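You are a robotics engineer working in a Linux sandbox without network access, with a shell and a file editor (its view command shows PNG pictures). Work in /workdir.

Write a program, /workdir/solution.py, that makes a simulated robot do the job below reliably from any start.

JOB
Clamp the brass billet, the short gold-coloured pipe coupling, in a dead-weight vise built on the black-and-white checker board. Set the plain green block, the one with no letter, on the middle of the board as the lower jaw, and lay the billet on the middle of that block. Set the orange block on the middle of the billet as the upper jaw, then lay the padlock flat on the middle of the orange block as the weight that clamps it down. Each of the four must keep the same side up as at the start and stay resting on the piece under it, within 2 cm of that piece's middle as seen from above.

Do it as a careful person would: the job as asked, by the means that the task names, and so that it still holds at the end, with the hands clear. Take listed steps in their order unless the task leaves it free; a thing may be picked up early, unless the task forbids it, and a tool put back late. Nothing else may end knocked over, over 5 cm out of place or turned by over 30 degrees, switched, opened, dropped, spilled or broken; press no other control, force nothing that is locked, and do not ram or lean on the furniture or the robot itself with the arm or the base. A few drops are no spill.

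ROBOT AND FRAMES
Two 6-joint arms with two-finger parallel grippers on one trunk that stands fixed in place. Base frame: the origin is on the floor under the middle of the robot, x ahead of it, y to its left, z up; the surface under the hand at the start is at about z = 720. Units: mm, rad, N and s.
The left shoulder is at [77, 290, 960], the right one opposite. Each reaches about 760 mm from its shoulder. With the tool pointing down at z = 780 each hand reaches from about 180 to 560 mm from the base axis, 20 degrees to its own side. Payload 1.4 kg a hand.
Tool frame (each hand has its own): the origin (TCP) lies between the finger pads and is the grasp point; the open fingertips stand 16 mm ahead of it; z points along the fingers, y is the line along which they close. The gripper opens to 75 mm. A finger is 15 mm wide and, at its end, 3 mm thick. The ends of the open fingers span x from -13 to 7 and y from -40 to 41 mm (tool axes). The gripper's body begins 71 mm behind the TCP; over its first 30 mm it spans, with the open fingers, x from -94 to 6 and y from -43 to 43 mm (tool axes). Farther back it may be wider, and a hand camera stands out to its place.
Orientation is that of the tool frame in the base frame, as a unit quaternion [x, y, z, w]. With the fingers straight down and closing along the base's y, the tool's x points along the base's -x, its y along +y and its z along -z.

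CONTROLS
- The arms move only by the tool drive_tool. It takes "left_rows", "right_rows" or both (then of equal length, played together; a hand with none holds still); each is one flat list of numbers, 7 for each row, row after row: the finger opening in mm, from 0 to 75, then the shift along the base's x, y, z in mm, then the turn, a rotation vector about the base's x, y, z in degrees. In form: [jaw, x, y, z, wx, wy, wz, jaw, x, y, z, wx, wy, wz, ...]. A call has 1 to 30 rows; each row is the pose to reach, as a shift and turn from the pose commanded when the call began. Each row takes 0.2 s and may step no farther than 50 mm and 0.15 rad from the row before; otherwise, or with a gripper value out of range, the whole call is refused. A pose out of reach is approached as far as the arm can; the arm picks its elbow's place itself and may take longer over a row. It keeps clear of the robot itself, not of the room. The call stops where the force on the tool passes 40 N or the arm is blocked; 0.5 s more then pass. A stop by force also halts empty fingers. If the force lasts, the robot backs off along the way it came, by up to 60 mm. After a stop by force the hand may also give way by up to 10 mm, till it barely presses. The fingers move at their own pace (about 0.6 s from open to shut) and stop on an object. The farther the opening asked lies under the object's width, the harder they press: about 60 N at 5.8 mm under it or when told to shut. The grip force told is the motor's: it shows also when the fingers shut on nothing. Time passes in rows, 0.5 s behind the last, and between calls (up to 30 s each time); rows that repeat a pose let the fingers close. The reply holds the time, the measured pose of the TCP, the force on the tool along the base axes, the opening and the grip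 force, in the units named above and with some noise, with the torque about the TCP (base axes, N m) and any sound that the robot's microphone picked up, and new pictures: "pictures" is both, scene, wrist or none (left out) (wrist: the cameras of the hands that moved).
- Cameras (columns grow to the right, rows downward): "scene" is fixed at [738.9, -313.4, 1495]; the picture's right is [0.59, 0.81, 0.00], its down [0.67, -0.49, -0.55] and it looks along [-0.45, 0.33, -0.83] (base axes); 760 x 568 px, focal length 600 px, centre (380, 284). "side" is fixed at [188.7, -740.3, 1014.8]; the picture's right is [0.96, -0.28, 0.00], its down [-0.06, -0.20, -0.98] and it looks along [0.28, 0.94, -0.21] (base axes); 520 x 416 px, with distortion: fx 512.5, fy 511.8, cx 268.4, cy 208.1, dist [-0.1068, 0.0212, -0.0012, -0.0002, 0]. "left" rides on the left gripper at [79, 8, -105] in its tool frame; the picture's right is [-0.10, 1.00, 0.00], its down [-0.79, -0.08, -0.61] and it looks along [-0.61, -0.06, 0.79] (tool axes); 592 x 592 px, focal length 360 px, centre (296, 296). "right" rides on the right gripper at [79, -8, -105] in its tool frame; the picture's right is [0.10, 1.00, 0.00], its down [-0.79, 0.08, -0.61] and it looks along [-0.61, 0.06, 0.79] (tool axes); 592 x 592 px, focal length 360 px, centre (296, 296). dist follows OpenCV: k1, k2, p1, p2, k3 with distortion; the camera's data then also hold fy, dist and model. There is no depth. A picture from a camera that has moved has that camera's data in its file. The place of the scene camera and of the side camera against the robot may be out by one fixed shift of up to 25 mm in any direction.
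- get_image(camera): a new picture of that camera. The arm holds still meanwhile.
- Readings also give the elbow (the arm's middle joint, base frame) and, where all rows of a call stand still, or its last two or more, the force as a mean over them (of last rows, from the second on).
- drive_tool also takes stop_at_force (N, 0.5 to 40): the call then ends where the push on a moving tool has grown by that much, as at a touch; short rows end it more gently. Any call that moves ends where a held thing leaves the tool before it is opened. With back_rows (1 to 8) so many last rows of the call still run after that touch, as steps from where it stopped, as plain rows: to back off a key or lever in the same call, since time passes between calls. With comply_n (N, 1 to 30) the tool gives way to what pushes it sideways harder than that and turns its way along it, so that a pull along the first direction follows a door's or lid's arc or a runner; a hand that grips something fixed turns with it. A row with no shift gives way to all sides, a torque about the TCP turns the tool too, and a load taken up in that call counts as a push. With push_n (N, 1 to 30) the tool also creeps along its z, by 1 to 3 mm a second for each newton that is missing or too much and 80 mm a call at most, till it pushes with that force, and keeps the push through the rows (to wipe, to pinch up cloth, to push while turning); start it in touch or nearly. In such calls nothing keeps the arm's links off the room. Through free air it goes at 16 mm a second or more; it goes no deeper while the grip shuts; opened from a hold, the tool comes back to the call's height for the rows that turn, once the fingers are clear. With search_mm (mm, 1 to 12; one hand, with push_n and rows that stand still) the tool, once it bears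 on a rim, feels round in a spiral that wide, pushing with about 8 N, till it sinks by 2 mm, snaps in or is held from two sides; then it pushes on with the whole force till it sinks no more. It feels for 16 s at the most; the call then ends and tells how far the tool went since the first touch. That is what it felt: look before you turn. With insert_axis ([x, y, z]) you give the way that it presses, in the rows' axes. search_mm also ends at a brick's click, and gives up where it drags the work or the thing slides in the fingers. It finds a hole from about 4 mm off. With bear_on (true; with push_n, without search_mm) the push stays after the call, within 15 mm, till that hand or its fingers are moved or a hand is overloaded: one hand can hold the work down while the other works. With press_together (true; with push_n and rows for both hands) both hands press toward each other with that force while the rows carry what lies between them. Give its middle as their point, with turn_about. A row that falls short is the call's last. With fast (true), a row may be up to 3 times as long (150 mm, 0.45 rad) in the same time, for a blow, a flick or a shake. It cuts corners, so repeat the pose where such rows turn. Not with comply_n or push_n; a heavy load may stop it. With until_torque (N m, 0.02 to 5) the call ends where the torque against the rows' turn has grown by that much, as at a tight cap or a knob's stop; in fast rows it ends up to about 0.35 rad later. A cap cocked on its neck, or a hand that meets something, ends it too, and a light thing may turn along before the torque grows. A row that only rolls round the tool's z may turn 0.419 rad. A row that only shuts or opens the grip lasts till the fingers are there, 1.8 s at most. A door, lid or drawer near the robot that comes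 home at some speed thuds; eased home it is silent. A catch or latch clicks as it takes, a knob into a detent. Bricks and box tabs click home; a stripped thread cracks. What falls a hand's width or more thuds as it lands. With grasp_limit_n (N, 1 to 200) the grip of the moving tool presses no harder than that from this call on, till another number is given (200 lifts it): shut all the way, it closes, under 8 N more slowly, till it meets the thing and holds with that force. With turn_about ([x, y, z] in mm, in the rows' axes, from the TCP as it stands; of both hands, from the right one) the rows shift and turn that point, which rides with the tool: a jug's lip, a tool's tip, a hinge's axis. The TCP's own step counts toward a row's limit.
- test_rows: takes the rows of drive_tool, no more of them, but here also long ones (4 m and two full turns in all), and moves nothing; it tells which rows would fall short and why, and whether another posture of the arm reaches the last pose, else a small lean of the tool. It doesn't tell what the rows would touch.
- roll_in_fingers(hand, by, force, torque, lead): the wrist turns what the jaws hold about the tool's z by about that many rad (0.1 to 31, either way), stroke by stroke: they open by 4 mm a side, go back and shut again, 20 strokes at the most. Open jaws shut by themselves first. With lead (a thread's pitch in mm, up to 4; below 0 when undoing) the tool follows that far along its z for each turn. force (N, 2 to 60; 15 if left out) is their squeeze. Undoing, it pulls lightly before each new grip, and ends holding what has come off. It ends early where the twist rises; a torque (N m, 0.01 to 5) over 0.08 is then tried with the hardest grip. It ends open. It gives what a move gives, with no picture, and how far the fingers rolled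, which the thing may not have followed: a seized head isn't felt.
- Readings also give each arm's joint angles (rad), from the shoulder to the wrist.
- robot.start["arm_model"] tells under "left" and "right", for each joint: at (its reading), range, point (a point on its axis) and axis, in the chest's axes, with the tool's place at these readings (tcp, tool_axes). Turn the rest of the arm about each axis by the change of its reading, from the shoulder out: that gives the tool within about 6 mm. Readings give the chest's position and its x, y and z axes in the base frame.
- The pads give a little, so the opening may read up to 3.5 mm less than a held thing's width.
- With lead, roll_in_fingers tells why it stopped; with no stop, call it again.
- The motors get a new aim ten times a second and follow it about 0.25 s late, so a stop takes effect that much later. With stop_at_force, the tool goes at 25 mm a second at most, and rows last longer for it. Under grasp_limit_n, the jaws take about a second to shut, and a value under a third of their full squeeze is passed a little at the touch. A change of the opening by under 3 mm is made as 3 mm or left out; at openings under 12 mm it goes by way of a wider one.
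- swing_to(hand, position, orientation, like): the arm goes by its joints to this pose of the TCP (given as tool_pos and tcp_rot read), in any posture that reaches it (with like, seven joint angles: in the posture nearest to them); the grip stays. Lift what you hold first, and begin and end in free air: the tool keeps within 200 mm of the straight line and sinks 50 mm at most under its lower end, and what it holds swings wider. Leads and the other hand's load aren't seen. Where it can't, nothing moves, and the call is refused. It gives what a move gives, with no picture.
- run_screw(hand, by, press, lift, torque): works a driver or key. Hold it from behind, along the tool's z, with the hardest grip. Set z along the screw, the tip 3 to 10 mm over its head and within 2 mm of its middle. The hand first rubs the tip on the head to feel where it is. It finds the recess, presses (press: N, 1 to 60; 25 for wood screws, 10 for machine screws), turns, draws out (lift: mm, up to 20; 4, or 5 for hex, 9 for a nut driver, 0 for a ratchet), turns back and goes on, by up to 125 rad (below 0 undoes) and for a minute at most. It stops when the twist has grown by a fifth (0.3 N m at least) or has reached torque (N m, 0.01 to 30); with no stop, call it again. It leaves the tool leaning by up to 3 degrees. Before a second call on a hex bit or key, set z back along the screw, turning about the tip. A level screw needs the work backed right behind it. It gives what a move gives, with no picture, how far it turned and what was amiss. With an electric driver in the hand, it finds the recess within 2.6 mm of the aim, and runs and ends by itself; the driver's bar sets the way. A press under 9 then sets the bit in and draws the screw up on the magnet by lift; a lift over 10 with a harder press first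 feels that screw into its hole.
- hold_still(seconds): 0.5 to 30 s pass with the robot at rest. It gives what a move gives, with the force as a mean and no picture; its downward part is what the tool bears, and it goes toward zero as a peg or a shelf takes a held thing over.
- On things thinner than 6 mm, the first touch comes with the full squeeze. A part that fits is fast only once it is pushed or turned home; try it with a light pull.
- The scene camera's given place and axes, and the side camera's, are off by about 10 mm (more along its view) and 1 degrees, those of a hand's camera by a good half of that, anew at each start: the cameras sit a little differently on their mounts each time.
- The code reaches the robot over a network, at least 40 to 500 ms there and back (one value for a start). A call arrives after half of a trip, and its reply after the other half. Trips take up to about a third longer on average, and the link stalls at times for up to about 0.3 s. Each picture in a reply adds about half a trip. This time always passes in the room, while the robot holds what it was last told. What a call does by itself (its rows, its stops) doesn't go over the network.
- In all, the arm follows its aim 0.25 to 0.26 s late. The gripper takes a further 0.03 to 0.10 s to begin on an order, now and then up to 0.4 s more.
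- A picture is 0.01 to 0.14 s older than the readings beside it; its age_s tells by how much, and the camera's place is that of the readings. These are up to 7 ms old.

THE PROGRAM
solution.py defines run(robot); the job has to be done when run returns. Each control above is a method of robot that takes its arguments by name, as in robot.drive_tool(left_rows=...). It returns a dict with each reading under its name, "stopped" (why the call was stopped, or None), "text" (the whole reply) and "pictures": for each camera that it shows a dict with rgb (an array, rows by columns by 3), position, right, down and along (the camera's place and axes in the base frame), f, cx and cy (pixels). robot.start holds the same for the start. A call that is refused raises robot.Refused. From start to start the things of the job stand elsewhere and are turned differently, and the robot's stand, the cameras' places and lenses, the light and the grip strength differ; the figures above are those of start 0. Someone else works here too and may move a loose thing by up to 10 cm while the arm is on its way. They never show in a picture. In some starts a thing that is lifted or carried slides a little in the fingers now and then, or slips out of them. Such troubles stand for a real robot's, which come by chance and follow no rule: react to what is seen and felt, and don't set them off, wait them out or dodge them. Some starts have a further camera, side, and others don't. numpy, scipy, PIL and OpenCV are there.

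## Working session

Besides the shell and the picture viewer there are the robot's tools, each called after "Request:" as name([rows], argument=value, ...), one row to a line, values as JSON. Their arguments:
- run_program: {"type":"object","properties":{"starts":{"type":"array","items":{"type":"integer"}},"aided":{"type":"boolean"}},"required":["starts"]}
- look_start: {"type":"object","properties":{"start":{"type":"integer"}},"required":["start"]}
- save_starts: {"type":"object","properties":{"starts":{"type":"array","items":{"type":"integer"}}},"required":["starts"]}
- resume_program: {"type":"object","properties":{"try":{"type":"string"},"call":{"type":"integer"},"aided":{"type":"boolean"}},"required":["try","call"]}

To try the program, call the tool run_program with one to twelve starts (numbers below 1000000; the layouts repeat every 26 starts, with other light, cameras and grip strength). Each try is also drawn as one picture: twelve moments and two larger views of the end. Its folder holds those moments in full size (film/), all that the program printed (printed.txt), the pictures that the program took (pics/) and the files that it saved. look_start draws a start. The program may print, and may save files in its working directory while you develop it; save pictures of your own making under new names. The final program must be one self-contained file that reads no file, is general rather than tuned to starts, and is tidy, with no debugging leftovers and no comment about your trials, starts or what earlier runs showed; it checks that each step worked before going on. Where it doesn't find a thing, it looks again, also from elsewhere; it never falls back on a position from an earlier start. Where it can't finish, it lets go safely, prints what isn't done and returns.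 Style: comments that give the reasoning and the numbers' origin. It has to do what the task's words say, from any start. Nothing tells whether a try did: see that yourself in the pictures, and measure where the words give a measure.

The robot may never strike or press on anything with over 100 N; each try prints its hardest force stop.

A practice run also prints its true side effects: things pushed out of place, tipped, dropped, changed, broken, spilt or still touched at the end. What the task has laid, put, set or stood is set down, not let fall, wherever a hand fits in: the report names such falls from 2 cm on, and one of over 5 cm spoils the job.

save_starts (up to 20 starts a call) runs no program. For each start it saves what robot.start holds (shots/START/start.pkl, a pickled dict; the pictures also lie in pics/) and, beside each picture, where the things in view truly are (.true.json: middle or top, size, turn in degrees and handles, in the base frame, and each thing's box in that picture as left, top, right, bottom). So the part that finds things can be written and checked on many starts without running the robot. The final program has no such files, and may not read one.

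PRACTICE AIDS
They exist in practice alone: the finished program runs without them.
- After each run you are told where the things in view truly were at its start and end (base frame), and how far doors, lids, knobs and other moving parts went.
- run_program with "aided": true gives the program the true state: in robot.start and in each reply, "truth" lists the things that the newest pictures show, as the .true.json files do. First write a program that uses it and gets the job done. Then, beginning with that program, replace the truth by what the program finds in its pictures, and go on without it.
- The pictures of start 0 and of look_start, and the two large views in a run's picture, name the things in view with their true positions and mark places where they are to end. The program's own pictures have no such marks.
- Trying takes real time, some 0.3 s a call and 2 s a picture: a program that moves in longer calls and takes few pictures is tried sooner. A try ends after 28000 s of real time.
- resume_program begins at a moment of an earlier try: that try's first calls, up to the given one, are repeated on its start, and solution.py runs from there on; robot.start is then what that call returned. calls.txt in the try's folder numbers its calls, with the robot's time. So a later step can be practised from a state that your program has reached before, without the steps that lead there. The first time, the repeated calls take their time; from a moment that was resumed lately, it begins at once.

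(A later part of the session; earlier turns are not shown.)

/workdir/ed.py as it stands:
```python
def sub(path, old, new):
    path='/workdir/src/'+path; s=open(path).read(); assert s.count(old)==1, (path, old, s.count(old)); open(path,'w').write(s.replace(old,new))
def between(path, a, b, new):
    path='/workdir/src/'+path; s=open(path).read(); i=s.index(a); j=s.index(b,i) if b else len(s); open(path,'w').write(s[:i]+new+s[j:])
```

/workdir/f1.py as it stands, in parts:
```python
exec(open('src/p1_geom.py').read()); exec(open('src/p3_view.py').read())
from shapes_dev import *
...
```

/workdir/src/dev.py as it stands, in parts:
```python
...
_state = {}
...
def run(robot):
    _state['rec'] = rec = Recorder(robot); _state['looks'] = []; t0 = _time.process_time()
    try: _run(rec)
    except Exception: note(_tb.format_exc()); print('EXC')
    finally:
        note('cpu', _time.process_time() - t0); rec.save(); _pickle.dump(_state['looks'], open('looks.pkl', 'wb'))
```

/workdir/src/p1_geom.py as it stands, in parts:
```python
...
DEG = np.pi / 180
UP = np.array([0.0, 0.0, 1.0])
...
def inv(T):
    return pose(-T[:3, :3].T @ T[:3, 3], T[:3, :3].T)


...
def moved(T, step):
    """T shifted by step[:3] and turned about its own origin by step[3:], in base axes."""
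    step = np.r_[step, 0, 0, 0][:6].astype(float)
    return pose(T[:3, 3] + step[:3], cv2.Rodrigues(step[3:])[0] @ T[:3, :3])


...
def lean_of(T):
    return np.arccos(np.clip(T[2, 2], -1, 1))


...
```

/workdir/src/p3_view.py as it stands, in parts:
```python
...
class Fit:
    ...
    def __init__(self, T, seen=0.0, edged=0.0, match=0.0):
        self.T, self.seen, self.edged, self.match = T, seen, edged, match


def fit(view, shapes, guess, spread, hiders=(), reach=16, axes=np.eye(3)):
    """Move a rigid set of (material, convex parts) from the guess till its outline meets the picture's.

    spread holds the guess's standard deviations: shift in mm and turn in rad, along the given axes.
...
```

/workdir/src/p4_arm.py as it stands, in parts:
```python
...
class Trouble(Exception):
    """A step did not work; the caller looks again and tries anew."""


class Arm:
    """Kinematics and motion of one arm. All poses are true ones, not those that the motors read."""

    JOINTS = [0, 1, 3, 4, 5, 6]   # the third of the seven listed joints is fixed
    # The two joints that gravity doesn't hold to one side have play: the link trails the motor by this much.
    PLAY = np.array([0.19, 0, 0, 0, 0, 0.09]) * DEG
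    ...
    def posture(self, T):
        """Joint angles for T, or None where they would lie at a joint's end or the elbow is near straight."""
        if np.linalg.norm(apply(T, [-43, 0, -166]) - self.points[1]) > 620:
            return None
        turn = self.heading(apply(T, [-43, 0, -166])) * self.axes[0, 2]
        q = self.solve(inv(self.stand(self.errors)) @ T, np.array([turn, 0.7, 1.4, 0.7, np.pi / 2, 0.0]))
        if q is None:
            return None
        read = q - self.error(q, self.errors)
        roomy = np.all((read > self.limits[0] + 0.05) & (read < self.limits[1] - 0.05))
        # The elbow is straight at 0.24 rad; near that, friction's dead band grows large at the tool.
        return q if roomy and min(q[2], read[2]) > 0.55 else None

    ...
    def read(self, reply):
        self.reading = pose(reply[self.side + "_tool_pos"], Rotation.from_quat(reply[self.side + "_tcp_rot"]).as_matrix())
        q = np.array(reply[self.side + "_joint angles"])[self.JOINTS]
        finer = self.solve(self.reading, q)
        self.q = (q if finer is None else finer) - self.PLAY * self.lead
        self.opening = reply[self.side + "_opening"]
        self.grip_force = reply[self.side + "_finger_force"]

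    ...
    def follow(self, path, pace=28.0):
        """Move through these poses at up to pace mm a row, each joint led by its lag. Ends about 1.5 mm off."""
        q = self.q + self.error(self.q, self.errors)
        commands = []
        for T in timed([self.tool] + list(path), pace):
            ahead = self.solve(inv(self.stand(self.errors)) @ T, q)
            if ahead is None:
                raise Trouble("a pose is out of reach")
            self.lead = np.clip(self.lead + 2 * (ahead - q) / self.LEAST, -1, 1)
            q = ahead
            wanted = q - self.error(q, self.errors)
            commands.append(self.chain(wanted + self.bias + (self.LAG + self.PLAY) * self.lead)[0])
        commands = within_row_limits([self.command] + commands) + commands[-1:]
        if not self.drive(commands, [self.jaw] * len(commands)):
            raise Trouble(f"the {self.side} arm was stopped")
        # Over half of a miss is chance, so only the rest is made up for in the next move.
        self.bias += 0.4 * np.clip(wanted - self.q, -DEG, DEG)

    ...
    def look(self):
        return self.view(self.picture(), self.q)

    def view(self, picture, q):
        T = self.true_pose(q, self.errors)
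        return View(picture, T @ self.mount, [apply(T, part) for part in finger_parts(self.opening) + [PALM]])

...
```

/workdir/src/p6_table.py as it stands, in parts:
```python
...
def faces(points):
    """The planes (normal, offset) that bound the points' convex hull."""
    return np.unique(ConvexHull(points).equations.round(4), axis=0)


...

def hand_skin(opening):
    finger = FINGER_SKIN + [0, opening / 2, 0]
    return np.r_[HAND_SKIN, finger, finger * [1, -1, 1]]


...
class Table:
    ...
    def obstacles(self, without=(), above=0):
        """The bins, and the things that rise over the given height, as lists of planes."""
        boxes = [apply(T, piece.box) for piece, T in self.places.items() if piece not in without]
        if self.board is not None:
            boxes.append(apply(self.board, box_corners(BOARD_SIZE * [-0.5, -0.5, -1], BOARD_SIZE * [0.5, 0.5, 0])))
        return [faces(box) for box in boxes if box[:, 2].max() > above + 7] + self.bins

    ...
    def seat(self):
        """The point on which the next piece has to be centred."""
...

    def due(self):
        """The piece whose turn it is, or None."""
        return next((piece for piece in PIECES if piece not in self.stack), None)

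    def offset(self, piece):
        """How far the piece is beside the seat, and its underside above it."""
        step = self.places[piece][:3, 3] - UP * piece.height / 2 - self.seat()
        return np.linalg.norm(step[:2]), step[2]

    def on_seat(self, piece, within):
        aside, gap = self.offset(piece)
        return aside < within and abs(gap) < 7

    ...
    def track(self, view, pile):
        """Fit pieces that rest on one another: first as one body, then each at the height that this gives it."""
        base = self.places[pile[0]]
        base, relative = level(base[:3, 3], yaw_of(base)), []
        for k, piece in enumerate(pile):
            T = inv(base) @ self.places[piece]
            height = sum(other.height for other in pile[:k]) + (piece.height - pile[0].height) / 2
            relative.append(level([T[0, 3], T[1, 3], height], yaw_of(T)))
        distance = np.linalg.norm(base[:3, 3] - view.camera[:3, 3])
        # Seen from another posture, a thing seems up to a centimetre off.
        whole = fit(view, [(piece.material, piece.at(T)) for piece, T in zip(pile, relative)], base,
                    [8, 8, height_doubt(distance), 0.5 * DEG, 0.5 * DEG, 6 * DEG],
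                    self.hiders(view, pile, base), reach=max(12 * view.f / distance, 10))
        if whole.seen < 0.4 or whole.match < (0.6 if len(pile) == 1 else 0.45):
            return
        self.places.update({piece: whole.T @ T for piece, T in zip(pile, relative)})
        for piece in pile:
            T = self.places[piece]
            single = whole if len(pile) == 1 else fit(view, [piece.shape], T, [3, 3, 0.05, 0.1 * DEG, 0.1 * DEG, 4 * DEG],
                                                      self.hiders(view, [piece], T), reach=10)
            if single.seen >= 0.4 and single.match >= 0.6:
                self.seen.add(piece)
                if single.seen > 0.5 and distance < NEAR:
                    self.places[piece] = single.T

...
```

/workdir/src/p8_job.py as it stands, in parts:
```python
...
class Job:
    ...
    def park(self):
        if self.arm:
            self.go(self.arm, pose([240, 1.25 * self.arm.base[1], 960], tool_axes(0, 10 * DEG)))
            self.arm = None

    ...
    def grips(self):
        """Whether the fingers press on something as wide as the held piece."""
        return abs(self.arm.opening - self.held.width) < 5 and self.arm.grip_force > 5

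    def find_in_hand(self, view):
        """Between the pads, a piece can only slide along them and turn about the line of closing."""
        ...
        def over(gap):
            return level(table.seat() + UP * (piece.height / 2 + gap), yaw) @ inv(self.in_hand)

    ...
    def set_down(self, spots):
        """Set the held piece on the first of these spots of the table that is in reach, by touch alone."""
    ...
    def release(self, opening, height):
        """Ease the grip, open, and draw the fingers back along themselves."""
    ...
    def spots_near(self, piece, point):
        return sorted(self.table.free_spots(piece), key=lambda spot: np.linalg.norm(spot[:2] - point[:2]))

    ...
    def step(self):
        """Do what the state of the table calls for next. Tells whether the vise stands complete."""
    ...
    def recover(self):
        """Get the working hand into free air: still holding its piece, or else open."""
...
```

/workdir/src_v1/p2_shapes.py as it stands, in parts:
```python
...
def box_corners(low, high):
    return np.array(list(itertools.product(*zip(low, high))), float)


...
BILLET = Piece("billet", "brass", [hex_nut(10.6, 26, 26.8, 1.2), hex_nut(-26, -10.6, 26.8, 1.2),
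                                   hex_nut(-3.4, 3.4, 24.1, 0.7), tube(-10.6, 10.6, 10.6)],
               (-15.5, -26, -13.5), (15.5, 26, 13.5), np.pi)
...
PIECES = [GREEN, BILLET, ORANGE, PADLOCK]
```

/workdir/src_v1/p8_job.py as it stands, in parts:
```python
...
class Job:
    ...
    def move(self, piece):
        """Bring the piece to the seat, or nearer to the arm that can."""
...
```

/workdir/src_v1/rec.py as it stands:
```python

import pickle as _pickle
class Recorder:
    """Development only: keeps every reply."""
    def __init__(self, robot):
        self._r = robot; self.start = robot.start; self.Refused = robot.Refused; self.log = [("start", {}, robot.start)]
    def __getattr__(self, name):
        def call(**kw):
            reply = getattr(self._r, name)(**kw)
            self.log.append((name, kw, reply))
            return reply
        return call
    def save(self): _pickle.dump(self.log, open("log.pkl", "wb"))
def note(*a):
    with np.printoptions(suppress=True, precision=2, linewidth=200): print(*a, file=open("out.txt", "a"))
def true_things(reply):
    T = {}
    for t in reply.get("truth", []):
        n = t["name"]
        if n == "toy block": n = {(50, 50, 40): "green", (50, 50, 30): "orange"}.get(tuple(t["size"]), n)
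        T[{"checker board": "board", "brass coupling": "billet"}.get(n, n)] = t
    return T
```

```bash
cd /workdir && cat src/p7_plan.py
```

```text
# ---------------------------------------------------------------- choosing grips and ways

BACK = 75.0   # a grip begins and ends this far back along the fingers, where the camera sees the whole piece


def backed(T, distance):
    return T @ pose((0, 0, -distance))


def heading_of(T):
    return np.arctan2(-T[0, 1], T[1, 1])


def grip(piece, T, heading, tilt):
    """Tool pose that grips the piece at T squarely, from the nearest heading that allows it.

    The fingers pass through the balance point and end short of the underside, so that they
    touch neither the table nor the stack. Their lowest corner is at x = 6.5, z = 16.
    """
    heading += wrap(yaw_of(T) - heading, piece.period)
    beyond = (0.32 * piece.height - 6.5 * np.sin(tilt)) / np.cos(tilt)
    return backed(pose(T[:3, 3], tool_axes(heading, tilt)), 16 - beyond)


def rate(arm, T, piece, obstacles):
    """How awkward it is to take or leave the piece with the tool at T, and the opening for that."""
    if abs(wrap(heading_of(T) - arm.heading(T[:3, 3]))) > 95 * DEG:
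        return np.inf, None
    postures = [arm.posture(P) for P in (T, moved(T, UP * 25), backed(T, BACK))]
    if any(q is None for q in postures):
        return np.inf, None
    q = postures[0]
    strain = (max(0, 1.0 - q[2]) / 0.25) ** 2 + ((q[4] - np.pi / 2) / (40 * DEG)) ** 2 + (q[5] / (60 * DEG)) ** 2
    options = []
    for extra, opening in enumerate((75.0, piece.width + 14)):
        room = min(clearance(apply(backed(T, d), hand_skin(opening)), obstacles) for d in (0, 25, 50, BACK))
        options.append((strain + extra + (max(0, 20 - room) / 8) ** 2 if room > 2 else np.inf, opening))
    return min(options)


def best_put(arm, table, piece, in_hand, point):
    """(cost, the piece's yaw, opening) for setting the piece down on the point."""
    obstacles, options = table.obstacles([piece], above=point[2]), []
    for yaw in np.arange(0, 360, 15) * DEG:
        cost, opening = rate(arm, level(point + UP * piece.height / 2, yaw) @ inv(in_hand), piece, obstacles)
        options.append((cost, yaw, opening))
    return min(options, key=lambda option: option[0])


def plan_move(arms, table, piece, point):
    """The best (arm, heading, tilt, opening) to take the piece to the point, or None.

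    The piece has to stay level, so the tool keeps its tilt. The farther out, the more tilt
    it needs; at about 20 degrees the camera sees best, and beyond 45 it would touch the table.
    """
    T = table.places[piece]
    obstacles = table.obstacles([piece], above=T[2, 3] - piece.height / 2)
    takes = []
    for arm, tilt, turn in itertools.product(arms, np.arange(10, 46, 5) * DEG, np.arange(0, 6.2, piece.period)):
        cost, opening = rate(arm, grip(piece, T, yaw_of(T) + turn, tilt), piece, obstacles)
        takes.append((cost + ((tilt / DEG - 20) / 10) ** 2, (arm, yaw_of(T) + turn, tilt, opening)))
    least, best = np.inf, None
    for cost, take in sorted(takes, key=lambda option: option[0]):
        if cost < least:
            arm, heading, tilt, _ = take
            cost += best_put(arm, table, piece, inv(grip(piece, T, heading, tilt)) @ T, point)[0]
            if cost < least:
                least, best = cost, take
    return best


def plan_way(arm, goal, points, obstacles):
    """The shortest way to the goal that keeps these points (in the tool frame) 15 mm clear, or nearly so."""
    def room(T):
        placed = apply(T, points)
        return min(clearance(placed, obstacles), placed[:, 2].min() - TABLE + 5)

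    def detours(T):
        home = np.r_[arm.base - T[:2, 3], 0] / np.linalg.norm(arm.base - T[:2, 3])
        poses = [moved(T, home * back + UP * up) for back in (0, 60, 130) for up in (0, 25, 60, 120)]
        return [T] + [P for P in poses[1:] if arm.posture(P) is not None]

    def length(way):
        return sum(span(A, B) for A, B in zip(way, way[1:]))

    start = arm.tool
    needed = min(5, room(start) - 1, room(goal) - 1)
    least, best = np.inf, None
    for way in sorted(([start, A, B, goal] for A in detours(start) for B in detours(goal)), key=length):
        cost = length(way)
        for A, B in zip(way, way[1:]):
            count = int(span(A, B) // 12) + 1
            for k in range(count):
                if cost < least:
                    gap = room(between(A, B, (k + 0.5) / count))
                    cost += np.inf if gap < needed else span(A, B) / count * (max(0, 15 - gap) / 3) ** 2
        if cost < least:
            least, best = cost, way[1:]
    if best is None:
        raise Trouble("there is no clear way")
    return best
```

```bash
cd /workdir && cat src/p8_job.py; cat dev.py; cat rec.py; cat ed.py
```

```text
# ---------------------------------------------------------------- the job

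class Job:
    def __init__(self, robot):
        self.robot = robot
        self.arms = [Arm(robot, "right"), Arm(robot, "left")]
        self.table = Table()
        self.arm = None        # the arm at work; the other one waits aside
        self.held = None       # the piece in its fingers,
        self.in_hand = None    # that piece's pose in the tool frame,
        self.as_taken = None   # the same before any sliding,
        self.put_tries = 0     # and how often it has been offered to the stack
        self.calibrated = self.surveyed = False
        self.sought = set()

    # ---- moving and looking

    def go(self, arm, goal):
        if arm is not self.arm:
            self.park()
            self.arm = arm
        points = hand_skin(arm.opening)
        if self.held:
            points = np.r_[points, apply(self.in_hand, skin(self.held.box))]
        arm.follow(plan_way(arm, goal, points, self.table.obstacles([self.held])), pace=18 if self.held else 28)

    def park(self):
        if self.arm:
            self.go(self.arm, pose([240, 1.25 * self.arm.base[1], 960], tool_axes(0, 10 * DEG)))
            self.arm = None

    def look(self):
        """Take a picture with the working hand, and bring all that is known up to date."""
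        view = self.arm.look()
        if self.held:
            self.find_in_hand(view)
        self.table.update(view, self.held)
        return view

    def grips(self):
        """Whether the fingers press on something as wide as the held piece."""
        return abs(self.arm.opening - self.held.width) < 5 and self.arm.grip_force > 5

    def find_in_hand(self, view):
        """Between the pads, a piece can only slide along them and turn about the line of closing."""
        if not self.grips():
            raise Trouble(f"the fingers do not hold the {self.held.name}")
        tool, options = self.arm.tool, []
        for sunk, turn in itertools.product((0, 9), (0, -15, 15)):
            guess = moved(tool @ self.in_hand, np.r_[-UP * sunk, tool[:3, 1] * turn * DEG])
            result = fit(view, [self.held.shape], guess, [4, 1, 4, DEG, 4 * DEG, DEG], view.fingers, 26, tool[:3, :3])
            options.append((result.match - 0.005 * (sunk + abs(turn)), result.T))
        match, T = max(options, key=lambda option: option[0])
        if match < 0.5:
            raise Trouble(f"the {self.held.name} is not seen where the fingers should hold it")
        self.in_hand, self.table.places[self.held] = inv(tool) @ T, T

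    def survey_poses(self):
        """Poses above the bins' rims: first those that show the bins and the whole table, then others."""
        for x, y, z, yaw, tilt in [(440, 165, 1040, 0, 30), (340, 150, 1010, 0, 3), (300, 60, 960, -20, 5),
                                   (350, 300, 960, 0, 10), (450, 60, 960, -30, 15), (440, 250, 950, -40, 20)]:
            for arm in self.arms:
                side = np.sign(arm.base[1])
                yield arm, pose([x, side * y, z], tool_axes(side * yaw * DEG, tilt * DEG))

    def close_poses(self, point):
        """Clear poses from which a hand, if possible the working one, sees the point from near."""
        obstacles = self.table.obstacles()
        for turn, elevation in [(0, 50), (30, 40), (-30, 40), (0, 30)]:
            for arm in sorted(self.arms, key=lambda arm: arm is not self.arm):
                T = aimed(arm, point, arm.heading(point) + turn * DEG, elevation * DEG, 240)
                if arm.posture(T) is not None and clearance(apply(T, hand_skin(75)), obstacles) > 20:
                    yield arm, T
                    break

    def locate(self, piece):
        """Get a clear look at the piece: where it was last, else all over the table."""
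        table = self.table
        point = table.places[piece][:3, 3] if piece in table.places else table.lost_at.get(piece)
        for k, (arm, T) in enumerate(itertools.chain([] if point is None else self.close_poses(point), self.survey_poses())):
            self.go(arm, T)
            self.look()
            if piece in table.seen:
                return
            if k == 1:
                # Something of its colour may be there, but not as it lay: search afresh.
                table.forget(piece)
        raise Trouble(f"the {piece.name} is not to be seen lying right side up")

    # ---- getting ready

    def board_roughly(self):
        picture = self.robot.get_image(camera="scene")["pictures"]["scene"]
        board = find_board(View(picture, camera_pose(picture)))
        for arm, T in self.survey_poses():
            if board is None:
                self.go(arm, T)
                board = find_board(arm.look())
        if board is None:
            raise Trouble("the board is not to be seen")
        return board[:3, 3]

    def calibrate(self):
        """The hands lie degrees off their readings. Six looks at the board with each show by how much."""
        for self.arm in self.arms:
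            self.park()
        middle, sights = self.board_roughly(), []
        for arm in self.arms:
            pictures, own = [], []
            for T in calibration_poses(arm, middle):
                if len(own) < 6:
                    self.go(arm, T)
                    pictures.append(arm.picture())
                    seen = board_in_camera(arm.view(pictures[-1], arm.q))
                    own += [] if seen is None else [(arm, arm.q, seen)]
            if len(own) < 4:
                raise Trouble(f"the {arm.side} camera does not show the whole board often enough")
            arm.find_mount(pictures)
            sights += own
        errors, board, misfits = fit_arm_errors(self.arms, sights)
        if misfits.max() > 3:
            raise Trouble("the looks at the board disagree")
        for arm, found in zip(self.arms, errors):
            arm.errors, arm.mount = found[:11], arm.mount @ pose(turn=found[11:])
        self.table.board, self.calibrated = board, True

    def survey(self):
        poses = list(self.survey_poses())
        for k in (1, 3, 0, 2):   # one arm's two poses, then the other's
            self.go(*poses[k])
            view = self.look()
            if k < 2:
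                self.table.map_bins(view)
        self.table.spots = [T[:2, 3] for T in [self.table.board, *self.table.places.values()]]
        self.surveyed = True

    # ---- taking and setting down

    def take(self, piece, arm, heading, tilt, opening):
        """Bring the fingers round the piece, a look and a step at a time, then grip and lift it."""
        planned = grip(piece, self.table.places[piece], heading, tilt)
        self.go(arm, backed(planned, BACK))
        arm.set_jaw(opening)
        clear = (piece.height + 8) / np.cos(tilt)   # so far back, the fingertips are 1 cm over the piece
        for _ in range(8):
            self.look()
            if piece not in self.table.seen:
                raise Trouble(f"the {piece.name} is not where it was")
            T = self.table.places[piece]
            goal = grip(piece, T, heading, tilt)
            if span(goal, planned) > 25:
                raise Trouble(f"the {piece.name} has moved")
            ahead, beside, along = apply(inv(goal), arm.tool[:3, 3])
            # The height matters most: it keeps the fingertips off what the piece is set on.
            if max(abs(ahead), abs(beside), abs(along)) < 3 and abs(arm.tool[2, 3] - goal[2, 3]) < 0.6 + 0.06 * piece.height:
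                break
            lined_up = along > -clear - 8 and abs(beside) < (opening - piece.width) / 4
            arm.follow([backed(goal, 0 if lined_up or along > -10 else clear)], pace=8)
        else:
            raise Trouble(f"the fingers do not get round the {piece.name}")
        arm.set_jaw(piece.width + 6, piece.width, 0, 0)
        self.held, self.put_tries = piece, 0
        self.in_hand = self.as_taken = inv(goal) @ level(T[:3, 3], yaw_of(T))
        self.table.stack = list(itertools.takewhile(lambda other: other is not piece, self.table.stack))
        if not self.grips():
            raise Trouble(f"the fingers have missed the {piece.name}")
        arm.follow([moved(arm.tool, UP * 15)], pace=8)
        self.look()

    def put(self):
        """Lower the held piece onto the seat, a look and a step at a time, and let go when it bears."""
        arm, piece, table = self.arm, self.held, self.table
        planned = table.seat()
        cost, yaw, opening = best_put(arm, table, piece, self.in_hand, planned)
        if cost == np.inf:
            raise Trouble(f"the {piece.name} cannot be set down as it is held")

        def over(gap):
            return level(table.seat() + UP * (piece.height / 2 + gap), yaw) @ inv(self.in_hand)

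        # A second try begins from higher up, which gives a wider view.
        self.go(arm, over(20 if self.put_tries == 1 else 40))
        gap = np.inf
        for _ in range(14):
            self.look()
            if table.due() is not piece or (table.stack or ["board"])[-1] not in table.seen:
                raise Trouble(f"what should bear the {piece.name} is not where it was")
            if np.linalg.norm(table.seat() - planned) > 25:
                raise Trouble(f"what should bear the {piece.name} has moved")
            before, (aside, gap) = gap, table.offset(piece)
            lean = lean_of(table.places[piece])
            # The gap is seen to about a millimetre; one that won't close any more is a touch as well.
            if gap < 0.7 or before - 0.3 < gap < 3 > before:
                if aside < 3.5 and lean < 3 * DEG:
                    return self.release(opening, table.seat()[2])
                arm.follow([moved(arm.tool, UP * 8)], pace=4)
            elif aside > 10 or lean > 6 * DEG:
                arm.follow([over(max(gap, 15))], pace=6)
            else:
                arm.follow([over(6 if gap > 10 or aside > 3 or lean > 2.5 * DEG else -1)], pace=5)
        raise Trouble(f"the {piece.name} does not come to rest over its place")

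    def set_down(self, spots):
        """Set the held piece on the first of these spots of the table that is in reach, by touch alone."""
        arm, piece = self.arm, self.held
        # A piece that has turned too far in the fingers to be held level is left to settle by itself.
        for in_hand, spot in itertools.product((self.in_hand, self.as_taken), spots):
            cost, yaw, opening = best_put(arm, self.table, piece, in_hand, spot)
            if cost < np.inf:
                break
        else:
            raise Trouble(f"there is no room to set the {piece.name} down")
        T = level(spot + UP * piece.height / 2, yaw) @ inv(in_hand)
        self.go(arm, moved(T, UP * (TABLE + 20 - apply(T @ self.in_hand, piece.box)[:, 2].min())))
        start = arm.tool
        # The arm is soft: 5 mm behind its aim, it presses with a few newtons.
        for depth in range(6, 45, 3):
            arm.follow([moved(start, -UP * depth)], pace=4)
            if arm.tool[2, 3] - (start[2, 3] - depth) > 5:
                break
        self.release(opening, TABLE)

    def release(self, opening, height):
        """Ease the grip, open, and draw the fingers back along themselves."""
        arm, piece = self.arm, self.held
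        T = arm.tool @ self.in_hand
        self.held, self.table.places[piece] = None, level([T[0, 3], T[1, 3], height + piece.height / 2], yaw_of(T))
        arm.set_jaw(arm.opening + 4, arm.opening + 4, opening)
        arm.follow([backed(arm.tool, BACK)], pace=10)
        self.look()

    def spots_near(self, piece, point):
        return sorted(self.table.free_spots(piece), key=lambda spot: np.linalg.norm(spot[:2] - point[:2]))

    def shift(self, piece, toward):
        """Move the piece to a free spot near this point. Tells whether a hand could."""
        for spot in self.spots_near(piece, toward)[:12]:
            if np.linalg.norm(spot[:2] - self.table.places[piece][:2, 3]) > 40:
                take = plan_move(self.arms, self.table, piece, spot)
                if take is not None:
                    self.take(piece, *take)
                    self.set_down([spot] + self.spots_near(piece, spot))
                    return True
        return False

    def fetch(self, piece):
        """Take the piece so that it can be put on the seat, or else make that possible."""
        table, seat = self.table, self.table.seat()
        place = table.places[piece][:3, 3]
        others = [(other, T[:3, 3]) for other, T in table.places.items() if other not in table.stack + [piece]]
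        for other, at in sorted(others, key=lambda item: -item[1][2]):
            on_piece = np.linalg.norm(at[:2] - place[:2]) < 40 and at[2] > place[2] + 15
            in_the_way = np.linalg.norm(at[:2] - seat[:2]) < 65 and at[2] + other.height / 2 > seat[2] - 5
            if on_piece or in_the_way:
                if not self.shift(other, at):
                    raise Trouble(f"the {other.name} is in the way, and no hand can get at it")
                return
        take = plan_move(self.arms, table, piece, seat)
        if take is not None:
            return self.take(piece, *take)
        # Hand it over to the arm nearer to the seat by way of the table, or clear its neighbours away.
        base = min((arm.base for arm in self.arms), key=lambda base: np.linalg.norm(base - seat[:2]))
        moves = [(piece, (base + 2 * seat[:2]) / 3)] + [item for item in others if np.linalg.norm(item[1] - place) < 120]
        if not any(self.shift(*move) for move in moves):
            raise Trouble(f"no hand can get at the {piece.name}")

    # ---- deciding

    def step(self):
        """Do what the state of the table calls for next. Tells whether the vise stands complete."""
        table, piece = self.table, self.table.due()
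        lost = [other for other in PIECES if other not in table.places and (other is piece or other not in self.sought)]
        if not self.calibrated:
            self.calibrate()
        elif not self.surveyed:
            self.survey()
        elif self.held and self.held is piece and self.put_tries < 3:
            self.put_tries += 1
            self.put()
        elif self.held:
            self.set_down(self.spots_near(self.held, self.arm.tool[:3, 3]))
        elif lost:
            self.sought.add(lost[0])
            self.locate(lost[0])
            self.sought.remove(lost[0])
        elif piece is None:
            self.locate(PADLOCK)   # a last look, with the hand well clear
            return table.due() is None
        # Half of the 2 cm allowed; and what the billet bears has to be over its flat, which is 15 mm wide.
        elif not table.on_seat(piece, 6 if BILLET in table.stack else 10):
            self.fetch(piece)
        elif piece in table.seen:
            table.stack.append(piece)
        else:
            self.locate(piece)
        return False

    def recover(self):
        """Get the working hand into free air: still holding its piece, or else open."""
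        arm = self.arm
        if arm is None:
            return
        arm.picture()
        if self.held and self.grips():
            return arm.follow([moved(arm.tool, UP * 12)], pace=6)
        if self.held:
            self.table.places[self.held] = arm.tool @ self.in_hand
            self.table.places[self.held][2, 3] = TABLE + self.held.height / 2
            self.table.forget(self.held)
            self.held = None
        if arm.jaw < arm.opening + 1 < 70:
            arm.set_jaw(min(max(arm.opening + 14, 60), 75))
        if arm.tool[2, 3] < 890 and arm.posture(backed(arm.tool, 50)) is not None:
            arm.follow([backed(arm.tool, 50)], pace=10)
        arm.set_jaw(75)
        if self.surveyed:
            self.look()


def run(robot):
    job = Job(robot)
    done, troubles = False, []
    for _ in range(80):
        try:
            done = job.step()
        except (Trouble, robot.Refused) as trouble:
            troubles.append(str(trouble))
            with contextlib.suppress(Trouble, robot.Refused):
                job.recover()
        if done or len(troubles) >= 20 or troubles[-4:] == troubles[-1:] * 4 != []:
            break
    with contextlib.suppress(Trouble, robot.Refused):
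        if job.held:
            job.set_down(job.spots_near(job.held, job.arm.tool[:3, 3]))
        job.park()
    if done:
        print("The vise stands: green block, billet, orange block, padlock.")
    else:
        left = [piece.name for piece in PIECES if piece not in job.table.stack]
        print(f"Not done: {', '.join(left) or 'the last check'} ({troubles[-1] if troubles else 'too many steps'}).")
def sub(path, old, new):
    path='/workdir/src/'+path; s=open(path).read(); assert s.count(old)==1, (path, old, s.count(old)); open(path,'w').write(s.replace(old,new))
def between(path, a, b, new):
    path='/workdir/src/'+path; s=open(path).read(); i=s.index(a); j=s.index(b,i) if b else len(s); open(path,'w').write(s[:i]+new+s[j:])cat: dev.py: No such file or directory
cat: rec.py: No such file or directory
```

```bash
cd /workdir && cat src/dev.py src/rec.py; cat t3.py; cat g10.py; cat g11.py; cat t2.py; cat seg.sh; ls runs | tail -20
```

```text
import time as _time, traceback as _tb
_run = run
_state = {}
def _name(p): return p.name.split()[0]
def _fmt(T): return '['+' '.join(f'{x:.1f}' for x in np.r_[T[:3,3], yaw_of(T)/DEG, np.arcsin(T[:2,2])/DEG])+']'
def _wrap(cls, name, after=None, before=None):
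    f = getattr(cls, name)
    def g(self, *a, **k):
        if before: before(self, *a, **k)
        r = f(self, *a, **k)
        if after: after(self, r, *a, **k)
        return r
    setattr(cls, name, g)
def _t():
    L = _state['rec'].log
    return f"[{len(L)-1} {L[-1][2].get('t', 0):.0f}s]"
def _after_look(job, view):
    rep = _state['rec'].log[-1][2]; tr = true_things(rep); tb = job.table
    _state['looks'].append(dict(call=len(_state['rec'].log)-1, side=job.arm.side, tool=job.arm.tool, mount=job.arm.mount, opening=job.arm.opening,
        held=job.held and job.held.name, in_hand=job.in_hand, places={p.name: T for p, T in tb.places.items()}, stack=len(tb.stack), board=tb.board, seen=[getattr(p,'name',p) for p in tb.seen]))
    s = f"{_t()} look {job.arm.side} tool {job.arm.tool[:3,3].round(1)} open {job.arm.opening} seen {[_name(p) for p in PIECES if p in tb.seen]} lost {[_name(p) for p in PIECES if p not in tb.places]} stack {len(tb.stack)}"
    if job.held: s += f"\n      held {_name(job.held)} in hand {job.in_hand[:3,3].round(1)} pose {_fmt(tb.places[job.held])} fit {_state.pop('hfit',None)} TRUE {[tr.get(_name(job.held),{}).get(k) for k in ('centre','tilt')]}"
    if len(tb.stack) < 4 and tb.board is not None:
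        p = PIECES[len(tb.stack)]
        if p in tb.places and np.linalg.norm(tb.offset(p)) < 60:
            s += f"\n      offset {(tb.places[p][:3,3]-UP*p.height/2-tb.seat()).round(1)} board {'board' in tb.seen}"
            below = 'board' if p is GREEN else _name(PIECES[len(tb.stack)-1])
            if _name(p) in tr and below in tr:
                a, b = tr[_name(p)], tr[below]
                s += f" true {np.array(a['centre']) - b['centre']} yaw {a['yaw']} {a.get('z_range', '')}"
    note(s)
_fit = fit
def fit(view, shapes, guess, spread, hiders=(), reach=16, axes=None):
    r = _fit(view, shapes, guess, spread, hiders, reach, np.eye(3) if axes is None else axes)
    if axes is not None: _state.setdefault('hfit',[]).append(round(float(r.match), 2))
    return r
_wrap(Job, 'look', _after_look)
_wrap(Job, 'take', None, lambda j, p, arm, h, t, o: note(_t(), 'TAKE', p.name, arm.side, 'heading', round(wrap(h)/DEG), 'tilt', round(t/DEG), 'open', o, _fmt(j.table.places[p])))
_wrap(Job, 'put', None, lambda j: note(_t(), 'PUT', j.held.name))
_wrap(Job, 'set_down', None, lambda j, spots: note(_t(), 'SET DOWN', j.held.name, spots[:1]))
_wrap(Job, 'recover', None, lambda j: note(_t(), 'RECOVER'))
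_wrap(Job, 'locate', None, lambda j, p: note(_t(), 'LOCATE', p.name))
_wrap(Job, 'release', None, lambda j, o, h: note(_t(), 'RELEASE'))
_wrap(Job, 'calibrate', lambda j, r: note(_t(), 'calibrated', _fmt(j.table.board), [(a.errors/DEG).round(1) for a in j.arms]))
_wrap(Job, '__init__', lambda j, r, robot: _state.__setitem__('job', j))
_wrap(Arm, 'follow', lambda a, r, path, pace=28.0: note(f"   {_t()} follow {a.side} n{len(path)} pace {pace} to {path[-1][:3,3].round(1)} miss {(difference(a.tool, path[-1])*[1,1,1,57.3,57.3,57.3]).round(1)} lead {a.lead.round(1)} F {_state['rec'].log[-1][2][a.side+'_wrist_force']}"))
_ti = Trouble.__init__
def _tinit(self, *a): note(_t(), 'TROUBLE', *a, '|', _state['rec'].log[-1][2].get('stopped')); _ti(self, *a)
Trouble.__init__ = _tinit
def run(robot):
    _state['rec'] = rec = Recorder(robot); _state['looks'] = []; t0 = _time.process_time()
    try: _run(rec)
    except Exception: note(_tb.format_exc()); print('EXC')
    finally:
        note('cpu', _time.process_time() - t0); rec.save(); _pickle.dump(_state['looks'], open('looks.pkl', 'wb'))

import pickle as _pickle
class Recorder:
    """Development only: keeps every reply."""
    def __init__(self, robot):
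        self._r = robot; self.start = robot.start; self.Refused = robot.Refused; self.log = [("start", {}, robot.start)]
    def __getattr__(self, name):
        def call(**kw):
            reply = getattr(self._r, name)(**kw)
            self.log.append((name, kw, reply))
            return reply
        return call
    def save(self): _pickle.dump(self.log, open("log.pkl", "wb"))
def note(*a):
    with np.printoptions(suppress=True, precision=2, linewidth=200): print(*a, file=open("out.txt", "a"))
def true_things(reply):
    T = {}
    for t in reply.get("truth", []):
        n = t["name"]
        if n == "toy block": n = {(50, 50, 40): "green", (50, 50, 30): "orange"}.get(tuple(t["size"]), n)
        T[{"checker board": "board", "brass coupling": "billet"}.get(n, n)] = t
    return T
from show import *
def inhand(view,tool,piece,in_hand):
    axes=tool[:3,:3]; T=tool@in_hand
    same=fit(view,[piece.shape],T,[1,1,1,DEG,.3*DEG,DEG],view.fingers,4,axes)
    slid=fit(view,[piece.shape],T,[4,1,4,DEG,.1*DEG,DEG],view.fingers,26,axes)
    free=fit(view,[piece.shape],slid.T,[2,1,2,DEG,4*DEG,DEG],view.fingers,6,axes)
    return same,slid,free
for run in sys.argv[1:]:
    V=views(run); prev=None; ih=None
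    for c in sorted(V):
        k=V[c]; held={p.name:p for p in PIECES}.get(k['held'])
        if held:
            if prev['held'] is None:
                P=prev['places'][held]; ih=inv(prev['tool'])@level(P[:3,3],yaw_of(P)); R=ih[:3,:3]; ih=pose([ih[0,3],0,ih[2,3]],(0,rotvec(R)[1],0) if abs(rotvec(R)[1])>2 else R); print('--',run,held.name,ih[:3,3]); ih0=ih
            F=inhand(k['view'],k['tool'],held,ih)
            s=' | '.join(f"e{f.edged:.2f} m{f.match:.2f} {(inv(k['tool'])@f.T)[[0,2],3]} p{rotvec((inv(k['tool'])@f.T)[:3,:3]@ih0[:3,:3].T)[1]/DEG:5.1f}" for f in F)
            f=F[0] if F[0].edged>F[1].edged-0.05 else F[1]; ih=inv(k['tool'])@f.T
            print(c,s,'*' if f is F[1] else '',f'lean {lean_of(f.T)/DEG:.1f}',k['truth'].get(held.name.split()[0],{}).get('tilt'))
        prev=k
from lib import *
import time
names={'green':GREEN,'orange':ORANGE,'billet':BILLET,'padlock':PADLOCK}
print(len(HAND_SKIN),len(FINGER_SKIN))
import lib
for st,arms,b,V in pickle.load(open('views.pkl','rb')):
    Tt=truth(st); W=Table(); W.board=b
    for a,q,p,k in V:
        if k==7: W.map_bins(a.view(p,q))
    G=np.dstack(np.meshgrid(np.arange(200,800,10),np.arange(-500,500,10))).reshape(-1,2)
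    ins=np.array([clearance(np.array([[x,y,800.]]),W.bins)<0 for x,y in G]); I=G[ins]
    print(st,len(W.bins),[I[s][np.argmin(I[s,0]+abs(I[s,1]))] for s in(I[:,1]<0,I[:,1]>0)],I[:,0].min())
    for a,q,p,k in V:
        v=a.view(p,q); t=time.time(); W2=Table(); W2.board=b; W2.bins=W.bins; W2.update(v); W.update(v)
        f=lambda W:' '.join(f"{n}{np.round(W.places[P][:2,3]-Tt[n]['centre'][:2]).astype(int)}{round(wrap(yaw_of(W.places[P])/DEG-Tt[n]['yaw']-90,360 if P is PADLOCK else P.period/DEG))}" for n,P in names.items() if P in W.seen)
        print(' ',a.side,k,round(time.time()-t,1),f(W2),' || ',[p.name[0] for p in W.seen],len(W.places))
from lib import *
import types,time
names={'green':GREEN,'billet':BILLET,'orange':ORANGE,'padlock':PADLOCK}
for i in range(26):
    Tt=truth(i); rob=types.SimpleNamespace(start=start(i)); arms=[Arm(rob,s) for s in('right','left')]
    W=Table(); W.board=level(Tt['board']['centre'][:2]+[730],Tt['board']['yaw']*DEG)
    for n,P in names.items():
        W.places[P]=level(Tt[n]['centre'],(Tt[n]['yaw']+90)*DEG)@pose([-10 if P is PADLOCK else 0,0,0])
    W.spots=[T[:2,3] for T in [W.board,*W.places.values()]]; o=[]; t=time.time()
    for n,P in names.items():
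        for _ in range(2):
            seat=W.seat(); k=plan_move(arms,W,P,seat); point=seat
            if k is None:
                base=min((a.base for a in arms),key=lambda b:np.linalg.norm(b-seat[:2]))
                for point in sorted(W.free_spots(P),key=lambda s:np.linalg.norm(s[:2]-base)):
                    k=plan_move(arms,W,P,point)
                    if k: break
            a,h,tilt,op=k; T=W.places[P]; c,yaw,op2=best_put(a,W,P,inv(grip(P,T,h,tilt))@T,point)
            o.append(f"{n[0]}{'' if point is seat else '>'+str(point[:2])} {a.side[0]} h{wrap(h)/DEG:.0f} t{tilt/DEG:.0f} o{op:.0f} c{c:.1f}")
            W.places[P]=level(point+UP*P.height/2,yaw)
            if point is seat: break
        W.stack.append(P)
    print(i,' | '.join(o),round(time.time()-t,1))
from show import *
import types
def job_at(run,call):
    L=pickle.load(open(f'runs/{run}/log.pkl','rb')); V=views(run); k=V[call]
    rob=types.SimpleNamespace(start=L[0][2]); arms=[Arm(rob,'right'),Arm(rob,'left')]
    W=Table(); W.board=k['board']; W.places=dict(k['places']); W.stack=PIECES[:k['stack']]
    cs=sorted(V); W.map_bins(V[cs[0]]['view']); W.map_bins(V[cs[2]]['view'])
    return arms,W,k
if __name__=='__main__':
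  arms,W,k=job_at('009_start9',59); arm=arms[0]
  for yaw in np.arange(-60,90,7.5):
    T=level(W.seat()+UP*20,yaw*DEG)@inv(k['in_hand']); q=arm.posture(T)
    print(yaw,None if q is None else q, [round(min(clearance(apply(backed(T,d),hand_skin(o)),W.obstacles([GREEN],730)) for d in (0,25,50,75)),1) for o in (75,64)])
  print(W.places[BILLET][:3,3],W.board[:3,3])
#!/bin/sh
# seg.sh run from to
awk -v a=$2 -v b=$3 '{ if (match($0,/\[[0-9]+ [0-9]+s\]/)) { split(substr($0,RSTART+1,RLENGTH),p," "); c=p[1]+0 } if (c>=a && c<=b) print }' runs/$1/out.txt | sed -E 's/ lost \[\]//; s/ +/ /g; s/ lead \[[^]]*\]//; s/ n[0-9] pace [0-9]+//; s/ (right|left)//' | cut -c1-${4:-190}
003_start6
004_start21
004_start4
005_start12
005_start18
005_start7
005_start9
006_start7
007_start12
007_start18
007_start9
008_start0
008_start2
009_start0
009_start2
009_start22
009_start3
009_start5
009_start9
010_start9
```

```bash
cd /workdir && cp -r src src_v2 && cat > e1.py <<'EOF'
from ed import *
between('p8_job.py', '    def find_in_hand(self, view):', '    def survey_poses', '''    def find_in_hand(self, view):
        """Between the pads, a piece can only sink, and turn about the line of closing. Mostly it does neither."""
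        tool, piece = self.arm.tool, self.held
        if not self.grips():
            raise Trouble(f"the fingers do not hold the {piece.name}")

        def refit(sunk, turn, give, reach):
            guess = moved(tool @ self.in_hand, np.r_[-UP * sunk, tool[:3, 1] * turn * DEG])
            spread = [give, 1, give, DEG, (5 if turn else 0.3) * DEG, DEG]
            return fit(view, [piece.shape], guess, spread, view.fingers, reach, tool[:3, :3])

        best = refit(0, 0, 1, 4)
        if best.edged < 0.85:
            # The billet is held by its ends, and its outline hardly changes as it turns.
            turns = (0,) if piece is BILLET else (0, -12, 12, -24, 24)
            options = [(refit(sunk, turn, 3, 10), turn) for sunk in (0, 3, 6, 9, 13, 18) for turn in turns]
            best = max([(best, 0)] + options, key=lambda option: option[0].edged - 0.006 * abs(option[1]))[0]
        if best.edged < 0.55:
            raise Trouble(f"the {piece.name} is not seen where the fingers should hold it")
        self.in_hand, self.table.places[piece] = inv(tool) @ best.T, best.T

''')
between('p8_job.py', '        gap = np.inf\n        for _ in range(14):', '    def set_down', '''        bearers, touching = table.stack[-1:], False
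        for _ in range(14):
            self.look()
            if table.due() is not piece or table.seen.isdisjoint(bearers or ["board"]):
                raise Trouble(f"what should bear the {piece.name} is not where it was")
            if np.linalg.norm(table.seat() - planned) > 25:
                raise Trouble(f"what should bear the {piece.name} has moved")
            bearers = table.stack   # from lower down the top one is partly hidden, and the others vouch for it
            (aside, gap), lean = table.offset(piece), lean_of(table.places[piece])
            if touching and aside < 0.75 * table.leeway() and gap < 4:
                return self.release(opening, table.seat()[2])
            touching = gap < 6 and aside < 0.5 * table.leeway() and lean < 3 * DEG
            if touching:
                self.touch_down(gap)
            elif gap < 2:
                arm.follow([moved(arm.tool, UP * (6 - gap)), over(7)], pace=5)
            elif aside > 10 or lean > 6 * DEG:
                arm.follow([over(max(gap, 15))], pace=6)
            else:
                arm.follow([over(np.clip(gap / 4, 3.5, 6))], pace=5)
        raise Trouble(f"the {piece.name} does not come to rest over its place")

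    def touch_down(self, gap):
        """Go straight down by the gap and a little more, which the soft arm turns into a newton or two."""
        floor = moved(self.arm.tool, -UP * gap)
        self.arm.follow([moved(floor, -UP)], pace=4)
        if self.arm.tool[2, 3] > floor[2, 3] + 1:
            self.arm.follow([moved(floor, -2.5 * UP)], pace=4)

''')
sub('p8_job.py', '''        # Half of the 2 cm allowed; and what the billet bears has to be over its flat, which is 15 mm wide.
        elif not table.on_seat(piece, 6 if BILLET in table.stack else 10):''', '''        elif not table.on_seat(piece, table.leeway()):''')
sub('p6_table.py', '''    def due(self):''', '''    def leeway(self):
        """How far beside the seat a piece may lie: half of the 2 cm allowed, or else over the billet's 15 mm flat."""
        return 6.0 if BILLET in self.stack else 10.0

    def due(self):''')
sub('p6_table.py', '''        if whole.seen < 0.4 or whole.match < (0.6 if len(pile) == 1 else 0.45):
            return''', '''        if not whole.found(0.65 if len(pile) == 1 else 0.5):
            return''')
sub('p6_table.py', '''            if single.seen >= 0.4 and single.match >= 0.6:''', '''            if single.found(0.65):''')
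sub('p3_view.py', '''        self.T, self.seen, self.edged, self.match = T, seen, edged, match
''', '''        self.T, self.seen, self.edged, self.match = T, seen, edged, match

    def found(self, edged):
        """Whether enough of the outline is in view and lies on edges, over half as much on the material's."""
        return self.seen >= 0.4 and self.edged >= edged and self.match >= 0.55 * edged
''')
sub('p4_arm.py', '''        # Over half of a miss is chance, so only the rest is made up for in the next move.
        self.bias += 0.4 *''', '''        # Most of a miss is chance, so only a quarter is made up for in the next move.
        self.bias += 0.25 *''')
sub('p4_arm.py', "min(q[2], read[2]) > 0.55", "min(q[2], read[2]) > 0.5")
sub('p7_plan.py', "(max(0, 1.0 - q[2]) / 0.25) ** 2", "(max(0, 1.1 - q[2]) / 0.15) ** 2")
sub('p7_plan.py', "(max(0, 20 - room) / 8) ** 2 if room > 2", "(max(0, 25 - room) / 6) ** 2 if room > 0")
sub('p6_table.py', '''def hand_skin(opening):''', '''# The space in front of the trunk and the shoulders, where the arm refuses to take its hand.
TRUNK = [faces(box_corners((0, -500, 760), (x, 500, z))) for x, z in ((165, 935), (130, 1005))]


def hand_skin(opening):''')
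sub('p6_table.py', '''"""The bins, and the things that rise over the given height, as lists of planes."""''', '''"""The trunk, the bins, and the things that rise over the given height, as lists of planes."""''')
sub('p6_table.py', "> above + 7] + self.bins", "> above + 7] + self.bins + TRUNK")
sub('p4_arm.py', '''    """A step did not work; the caller looks again and tries anew."""
''', '''    """A step did not work; the caller looks again and tries anew."""
    weight = 1


class Lost(Trouble):
    """A piece was sought all over the table in vain, which is worth repeating only twice."""
    weight = 5
''')
sub('p8_job.py', '''raise Trouble(f"the {piece.name} is not to be seen lying right side up")''', '''raise Lost(f"the {piece.name} is not to be seen lying right side up")''')
between('p8_job.py', 'def run(robot):', None, '''def run(robot):
    job = Job(robot)
    done, reason, highest, setbacks = False, "too many steps", 0, 0
    for _ in range(120):
        try:
            done = job.step()
        except (Trouble, robot.Refused) as trouble:
            reason, setbacks = str(trouble), setbacks + getattr(trouble, "weight", 1)
            with contextlib.suppress(Trouble, robot.Refused):
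                job.recover()
        if len(job.table.stack) > highest:
            highest, setbacks = len(job.table.stack), 0
        if done or setbacks >= 15:
            break
    with contextlib.suppress(Trouble, robot.Refused):
        if job.held:
            job.set_down(job.spots_near(job.held, job.arm.tool[:3, 3]))
        job.park()
    if done:
        print("The vise stands: green block, billet, orange block, padlock.")
    else:
        left = [piece.name for piece in PIECES if piece not in job.table.stack]
        print(f"Not done: {', '.join(left) or 'the last check'} ({reason}).")
''')
sub('dev.py', "round(float(r.match), 2))", "round(float(r.edged), 2))")
sub('dev.py', "fit {_state.pop('hfit',None)}", "fit {(lambda h: (h[0], max(h), len(h)))(_state.pop('hfit',[0]))}")
EOF
python3 e1.py && ./build.sh && cat lib.py show.py | head -80 && python3 g11.py
```

```text
import glob as _g
for _f in sorted(_g.glob('/workdir/src/p*.py'))+['/workdir/src/rec.py']: exec(compile(open(_f).read(),_f,'exec'))
import pickle, json, sys
np.set_printoptions(suppress=True,linewidth=200,precision=2)
def start(i): return pickle.load(open(f'/workdir/shots/{i}/start.pkl','rb'))
from kin import truth
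def draw(view,parts,hidden=None,im=None,k=3,col=(255,0,0)):
    if im is None: im=cv2.resize(view.rgb.astype(np.uint8),None,fx=k,fy=k,interpolation=cv2.INTER_CUBIC)
    _,px,_,_=outline(view,parts,view.cover([]) if hidden is None else hidden)
    for u in px: cv2.circle(im,tuple(int(x) for x in np.round((u+.5)*k-.5)),1,col,-1)
    return im
from lib import *
def views(run):
    L=pickle.load(open(f'runs/{run}/log.pkl','rb')); K=pickle.load(open(f'runs/{run}/looks.pkl','rb'))
    for k in K:
        rep=L[k['call']][2]
        k['view']=View(rep['pictures'][k['side']],k['tool']@k['mount'],[apply(k['tool'],p) for p in finger_parts(k['opening'])+[PALM]]); k['truth']=true_things(rep)
        k['places']={p:k['places'][p.name] for p in PIECES if p.name in k['places']}
    return {k['call']:k for k in K}
def tile(k,z=1,crop=None):
    v=k['view']; im=cv2.resize(v.rgb.astype(np.uint8),None,fx=z,fy=z,interpolation=cv2.INTER_CUBIC); W=Table(); W.places=k['places']
    for p,T in k['places'].items():
        _,px,_,_=outline(v,p.at(T),v.cover(W.hiders(v,[p],T),3))
        for u in px: cv2.circle(im,tuple(int(x) for x in np.round((u+.5)*z-.5)),0 if z<2 else 1,(255,0,255) if p.name in k['seen'] or p.name==k['held'] else (0,0,255),-1)
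    if crop: im=im[crop[1]*z:crop[3]*z,crop[0]*z:crop[2]*z].copy()
    cv2.putText(im,str(k['call']),(5,22),0,0.8,(255,0,0),2); return im
if __name__=='__main__':
    V=views(sys.argv[1]); ims=[tile(V[int(c)],2,(130,0,460,400)) for c in sys.argv[2:]]
    while len(ims)%3 and len(ims)>3: ims.append(0*ims[0])
    cv2.imwrite('viz/a.png',np.vstack([np.hstack(ims[i:i+3]) for i in range(0,len(ims),3)])[:,:,::-1])
0 g r h37 t30 o75 c1.6 | b r h0 t35 o75 c0.0 | o l h-21 t45 o75 c0.6 | p r h0 t35 o75 c0.1 6.5
1 g r h63 t30 o75 c0.0 | b r h0 t25 o75 c0.6 | o l h-63 t40 o75 c0.0 | p r h0 t30 o75 c0.0 4.8
2 g r h31 t25 o75 c0.0 | b r h0 t20 o75 c0.0 | o l h-43 t35 o75 c0.4 | p r h0 t20 o75 c0.0 3.3
3 g r h56 t25 o75 c0.0 | b r h0 t25 o75 c0.0 | o r h70 t40 o75 c0.0 | p r h0 t25 o75 c0.0 3.2
4 g r h65 t30 o75 c0.1 | b r h0 t30 o75 c0.2 | o l h4 t35 o75 c0.0 | p r h0 t30 o75 c0.9 6.2
5 g r h90 t20 o75 c0.0 | b r h0 t15 o75 c0.0 | o l h0 t35 o75 c1.2 | p r h0 t35 o54 c0.0 3.4
6 g r h38 t30 o75 c0.0 | b l h0 t30 o75 c0.0 | o l h-28 t30 o75 c0.2 | p r h0 t30 o75 c0.1 5.4
7 g l h-28 t35 o75 c0.1 | b l h0 t35 o75 c0.1 | o l h-28 t35 o75 c0.3 | p r h0 t35 o75 c1.2 6.3
8 g r h38 t20 o75 c0.0 | b r h0 t20 o75 c0.0 | o l h13 t35 o75 c1.8 | p r h0 t20 o75 c0.1 3.6
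9 g r h8 t15 o75 c0.0 | b r h0 t20 o75 c0.0 | o r h11 t30 o75 c0.0 | p r h0 t20 o75 c0.0 3.2
10 g r h36 t25 o75 c0.0 | b r h0 t20 o75 c0.0 | o l h-55 t45 o75 c0.7 | p r h0 t20 o75 c0.0 3.1
11 g r h83 t30 o75 c0.3 | b l h0 t25 o75 c0.4 | o l h-46 t30 o75 c0.0 | p r h0 t35 o75 c0.0 4.8
12 g r h87 t25 o75 c0.8 | b r h0 t30 o75 c0.0 | o l h11 t45 o75 c2.7 | p r h0 t30 o75 c0.0 5.2
13 g r h43 t25 o75 c0.0 | b r h0 t25 o75 c0.1 | o l h-45 t45 o75 c0.1 | p r h0 t25 o75 c0.7 3.3
14 g l h-36 t35 o75 c0.3 | b l h0 t35 o75 c0.3 | o l h-27 t35 o75 c0.7 | p l h0 t35 o75 c1.0 7.2
15 g r h95 t25 o75 c0.0 | b r h0 t25 o75 c0.0 | o l h-4 t45 o75 c2.1 | p r h0 t25 o75 c0.5 3.4
16 g l h-3 t40 o75 c1.8 | b l h0 t40 o75 c0.7 | o l h-11 t40 o64 c1.3 | p r h0 t45 o75 c0.3 7.0
17 g r h65 t30 o75 c0.0 | b r h0 t20 o75 c0.0 | o l h-12 t40 o75 c0.1 | p r h0 t15 o75 c0.0 3.4
18 g r h44 t20 o64 c0.0 | b r h0 t20 o75 c0.0 | o l h-29 t45 o75 c1.2 | p r h0 t25 o75 c0.0 3.0
19 g r h67 t30 o75 c0.1 | b r h0 t30 o75 c0.1 | o l h-8 t45 o75 c0.4 | p r h0 t30 o75 c0.8 5.1
20 g r h24 t20 o75 c0.3 | b r h0 t25 o75 c0.0 | o r h58 t45 o75 c0.0 | p r h0 t25 o75 c0.0 2.5
21 g r h102 t20 o75 c0.0 | b r h0 t15 o75 c0.0 | o r h18 t30 o75 c0.0 | p r h0 t20 o75 c0.0 1.8
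22 g r h20 t35 o75 c0.0 | b r h0 t35 o75 c0.0 | o>[466. -86.] l h1 t25 o75 c0.2 | o r h45 t35 o75 c0.1 | p r h0 t35 o75 c0.1 6.6
23 g r h1 t20 o75 c0.0 | b r h0 t20 o66 c0.0 | o r h16 t25 o75 c0.0 | p r h0 t20 o75 c0.0 2.0
24 g r h93 t25 o75 c0.0 | b l h0 t25 o66 c0.0 | o l h-15 t25 o75 c0.2 | p r h0 t20 o75 c0.0 2.4
25 g r h47 t30 o75 c0.1 | b r h0 t30 o75 c0.1 | o l h-25 t40 o75 c0.7 | p r h0 t30 o75 c0.8 5.8
```

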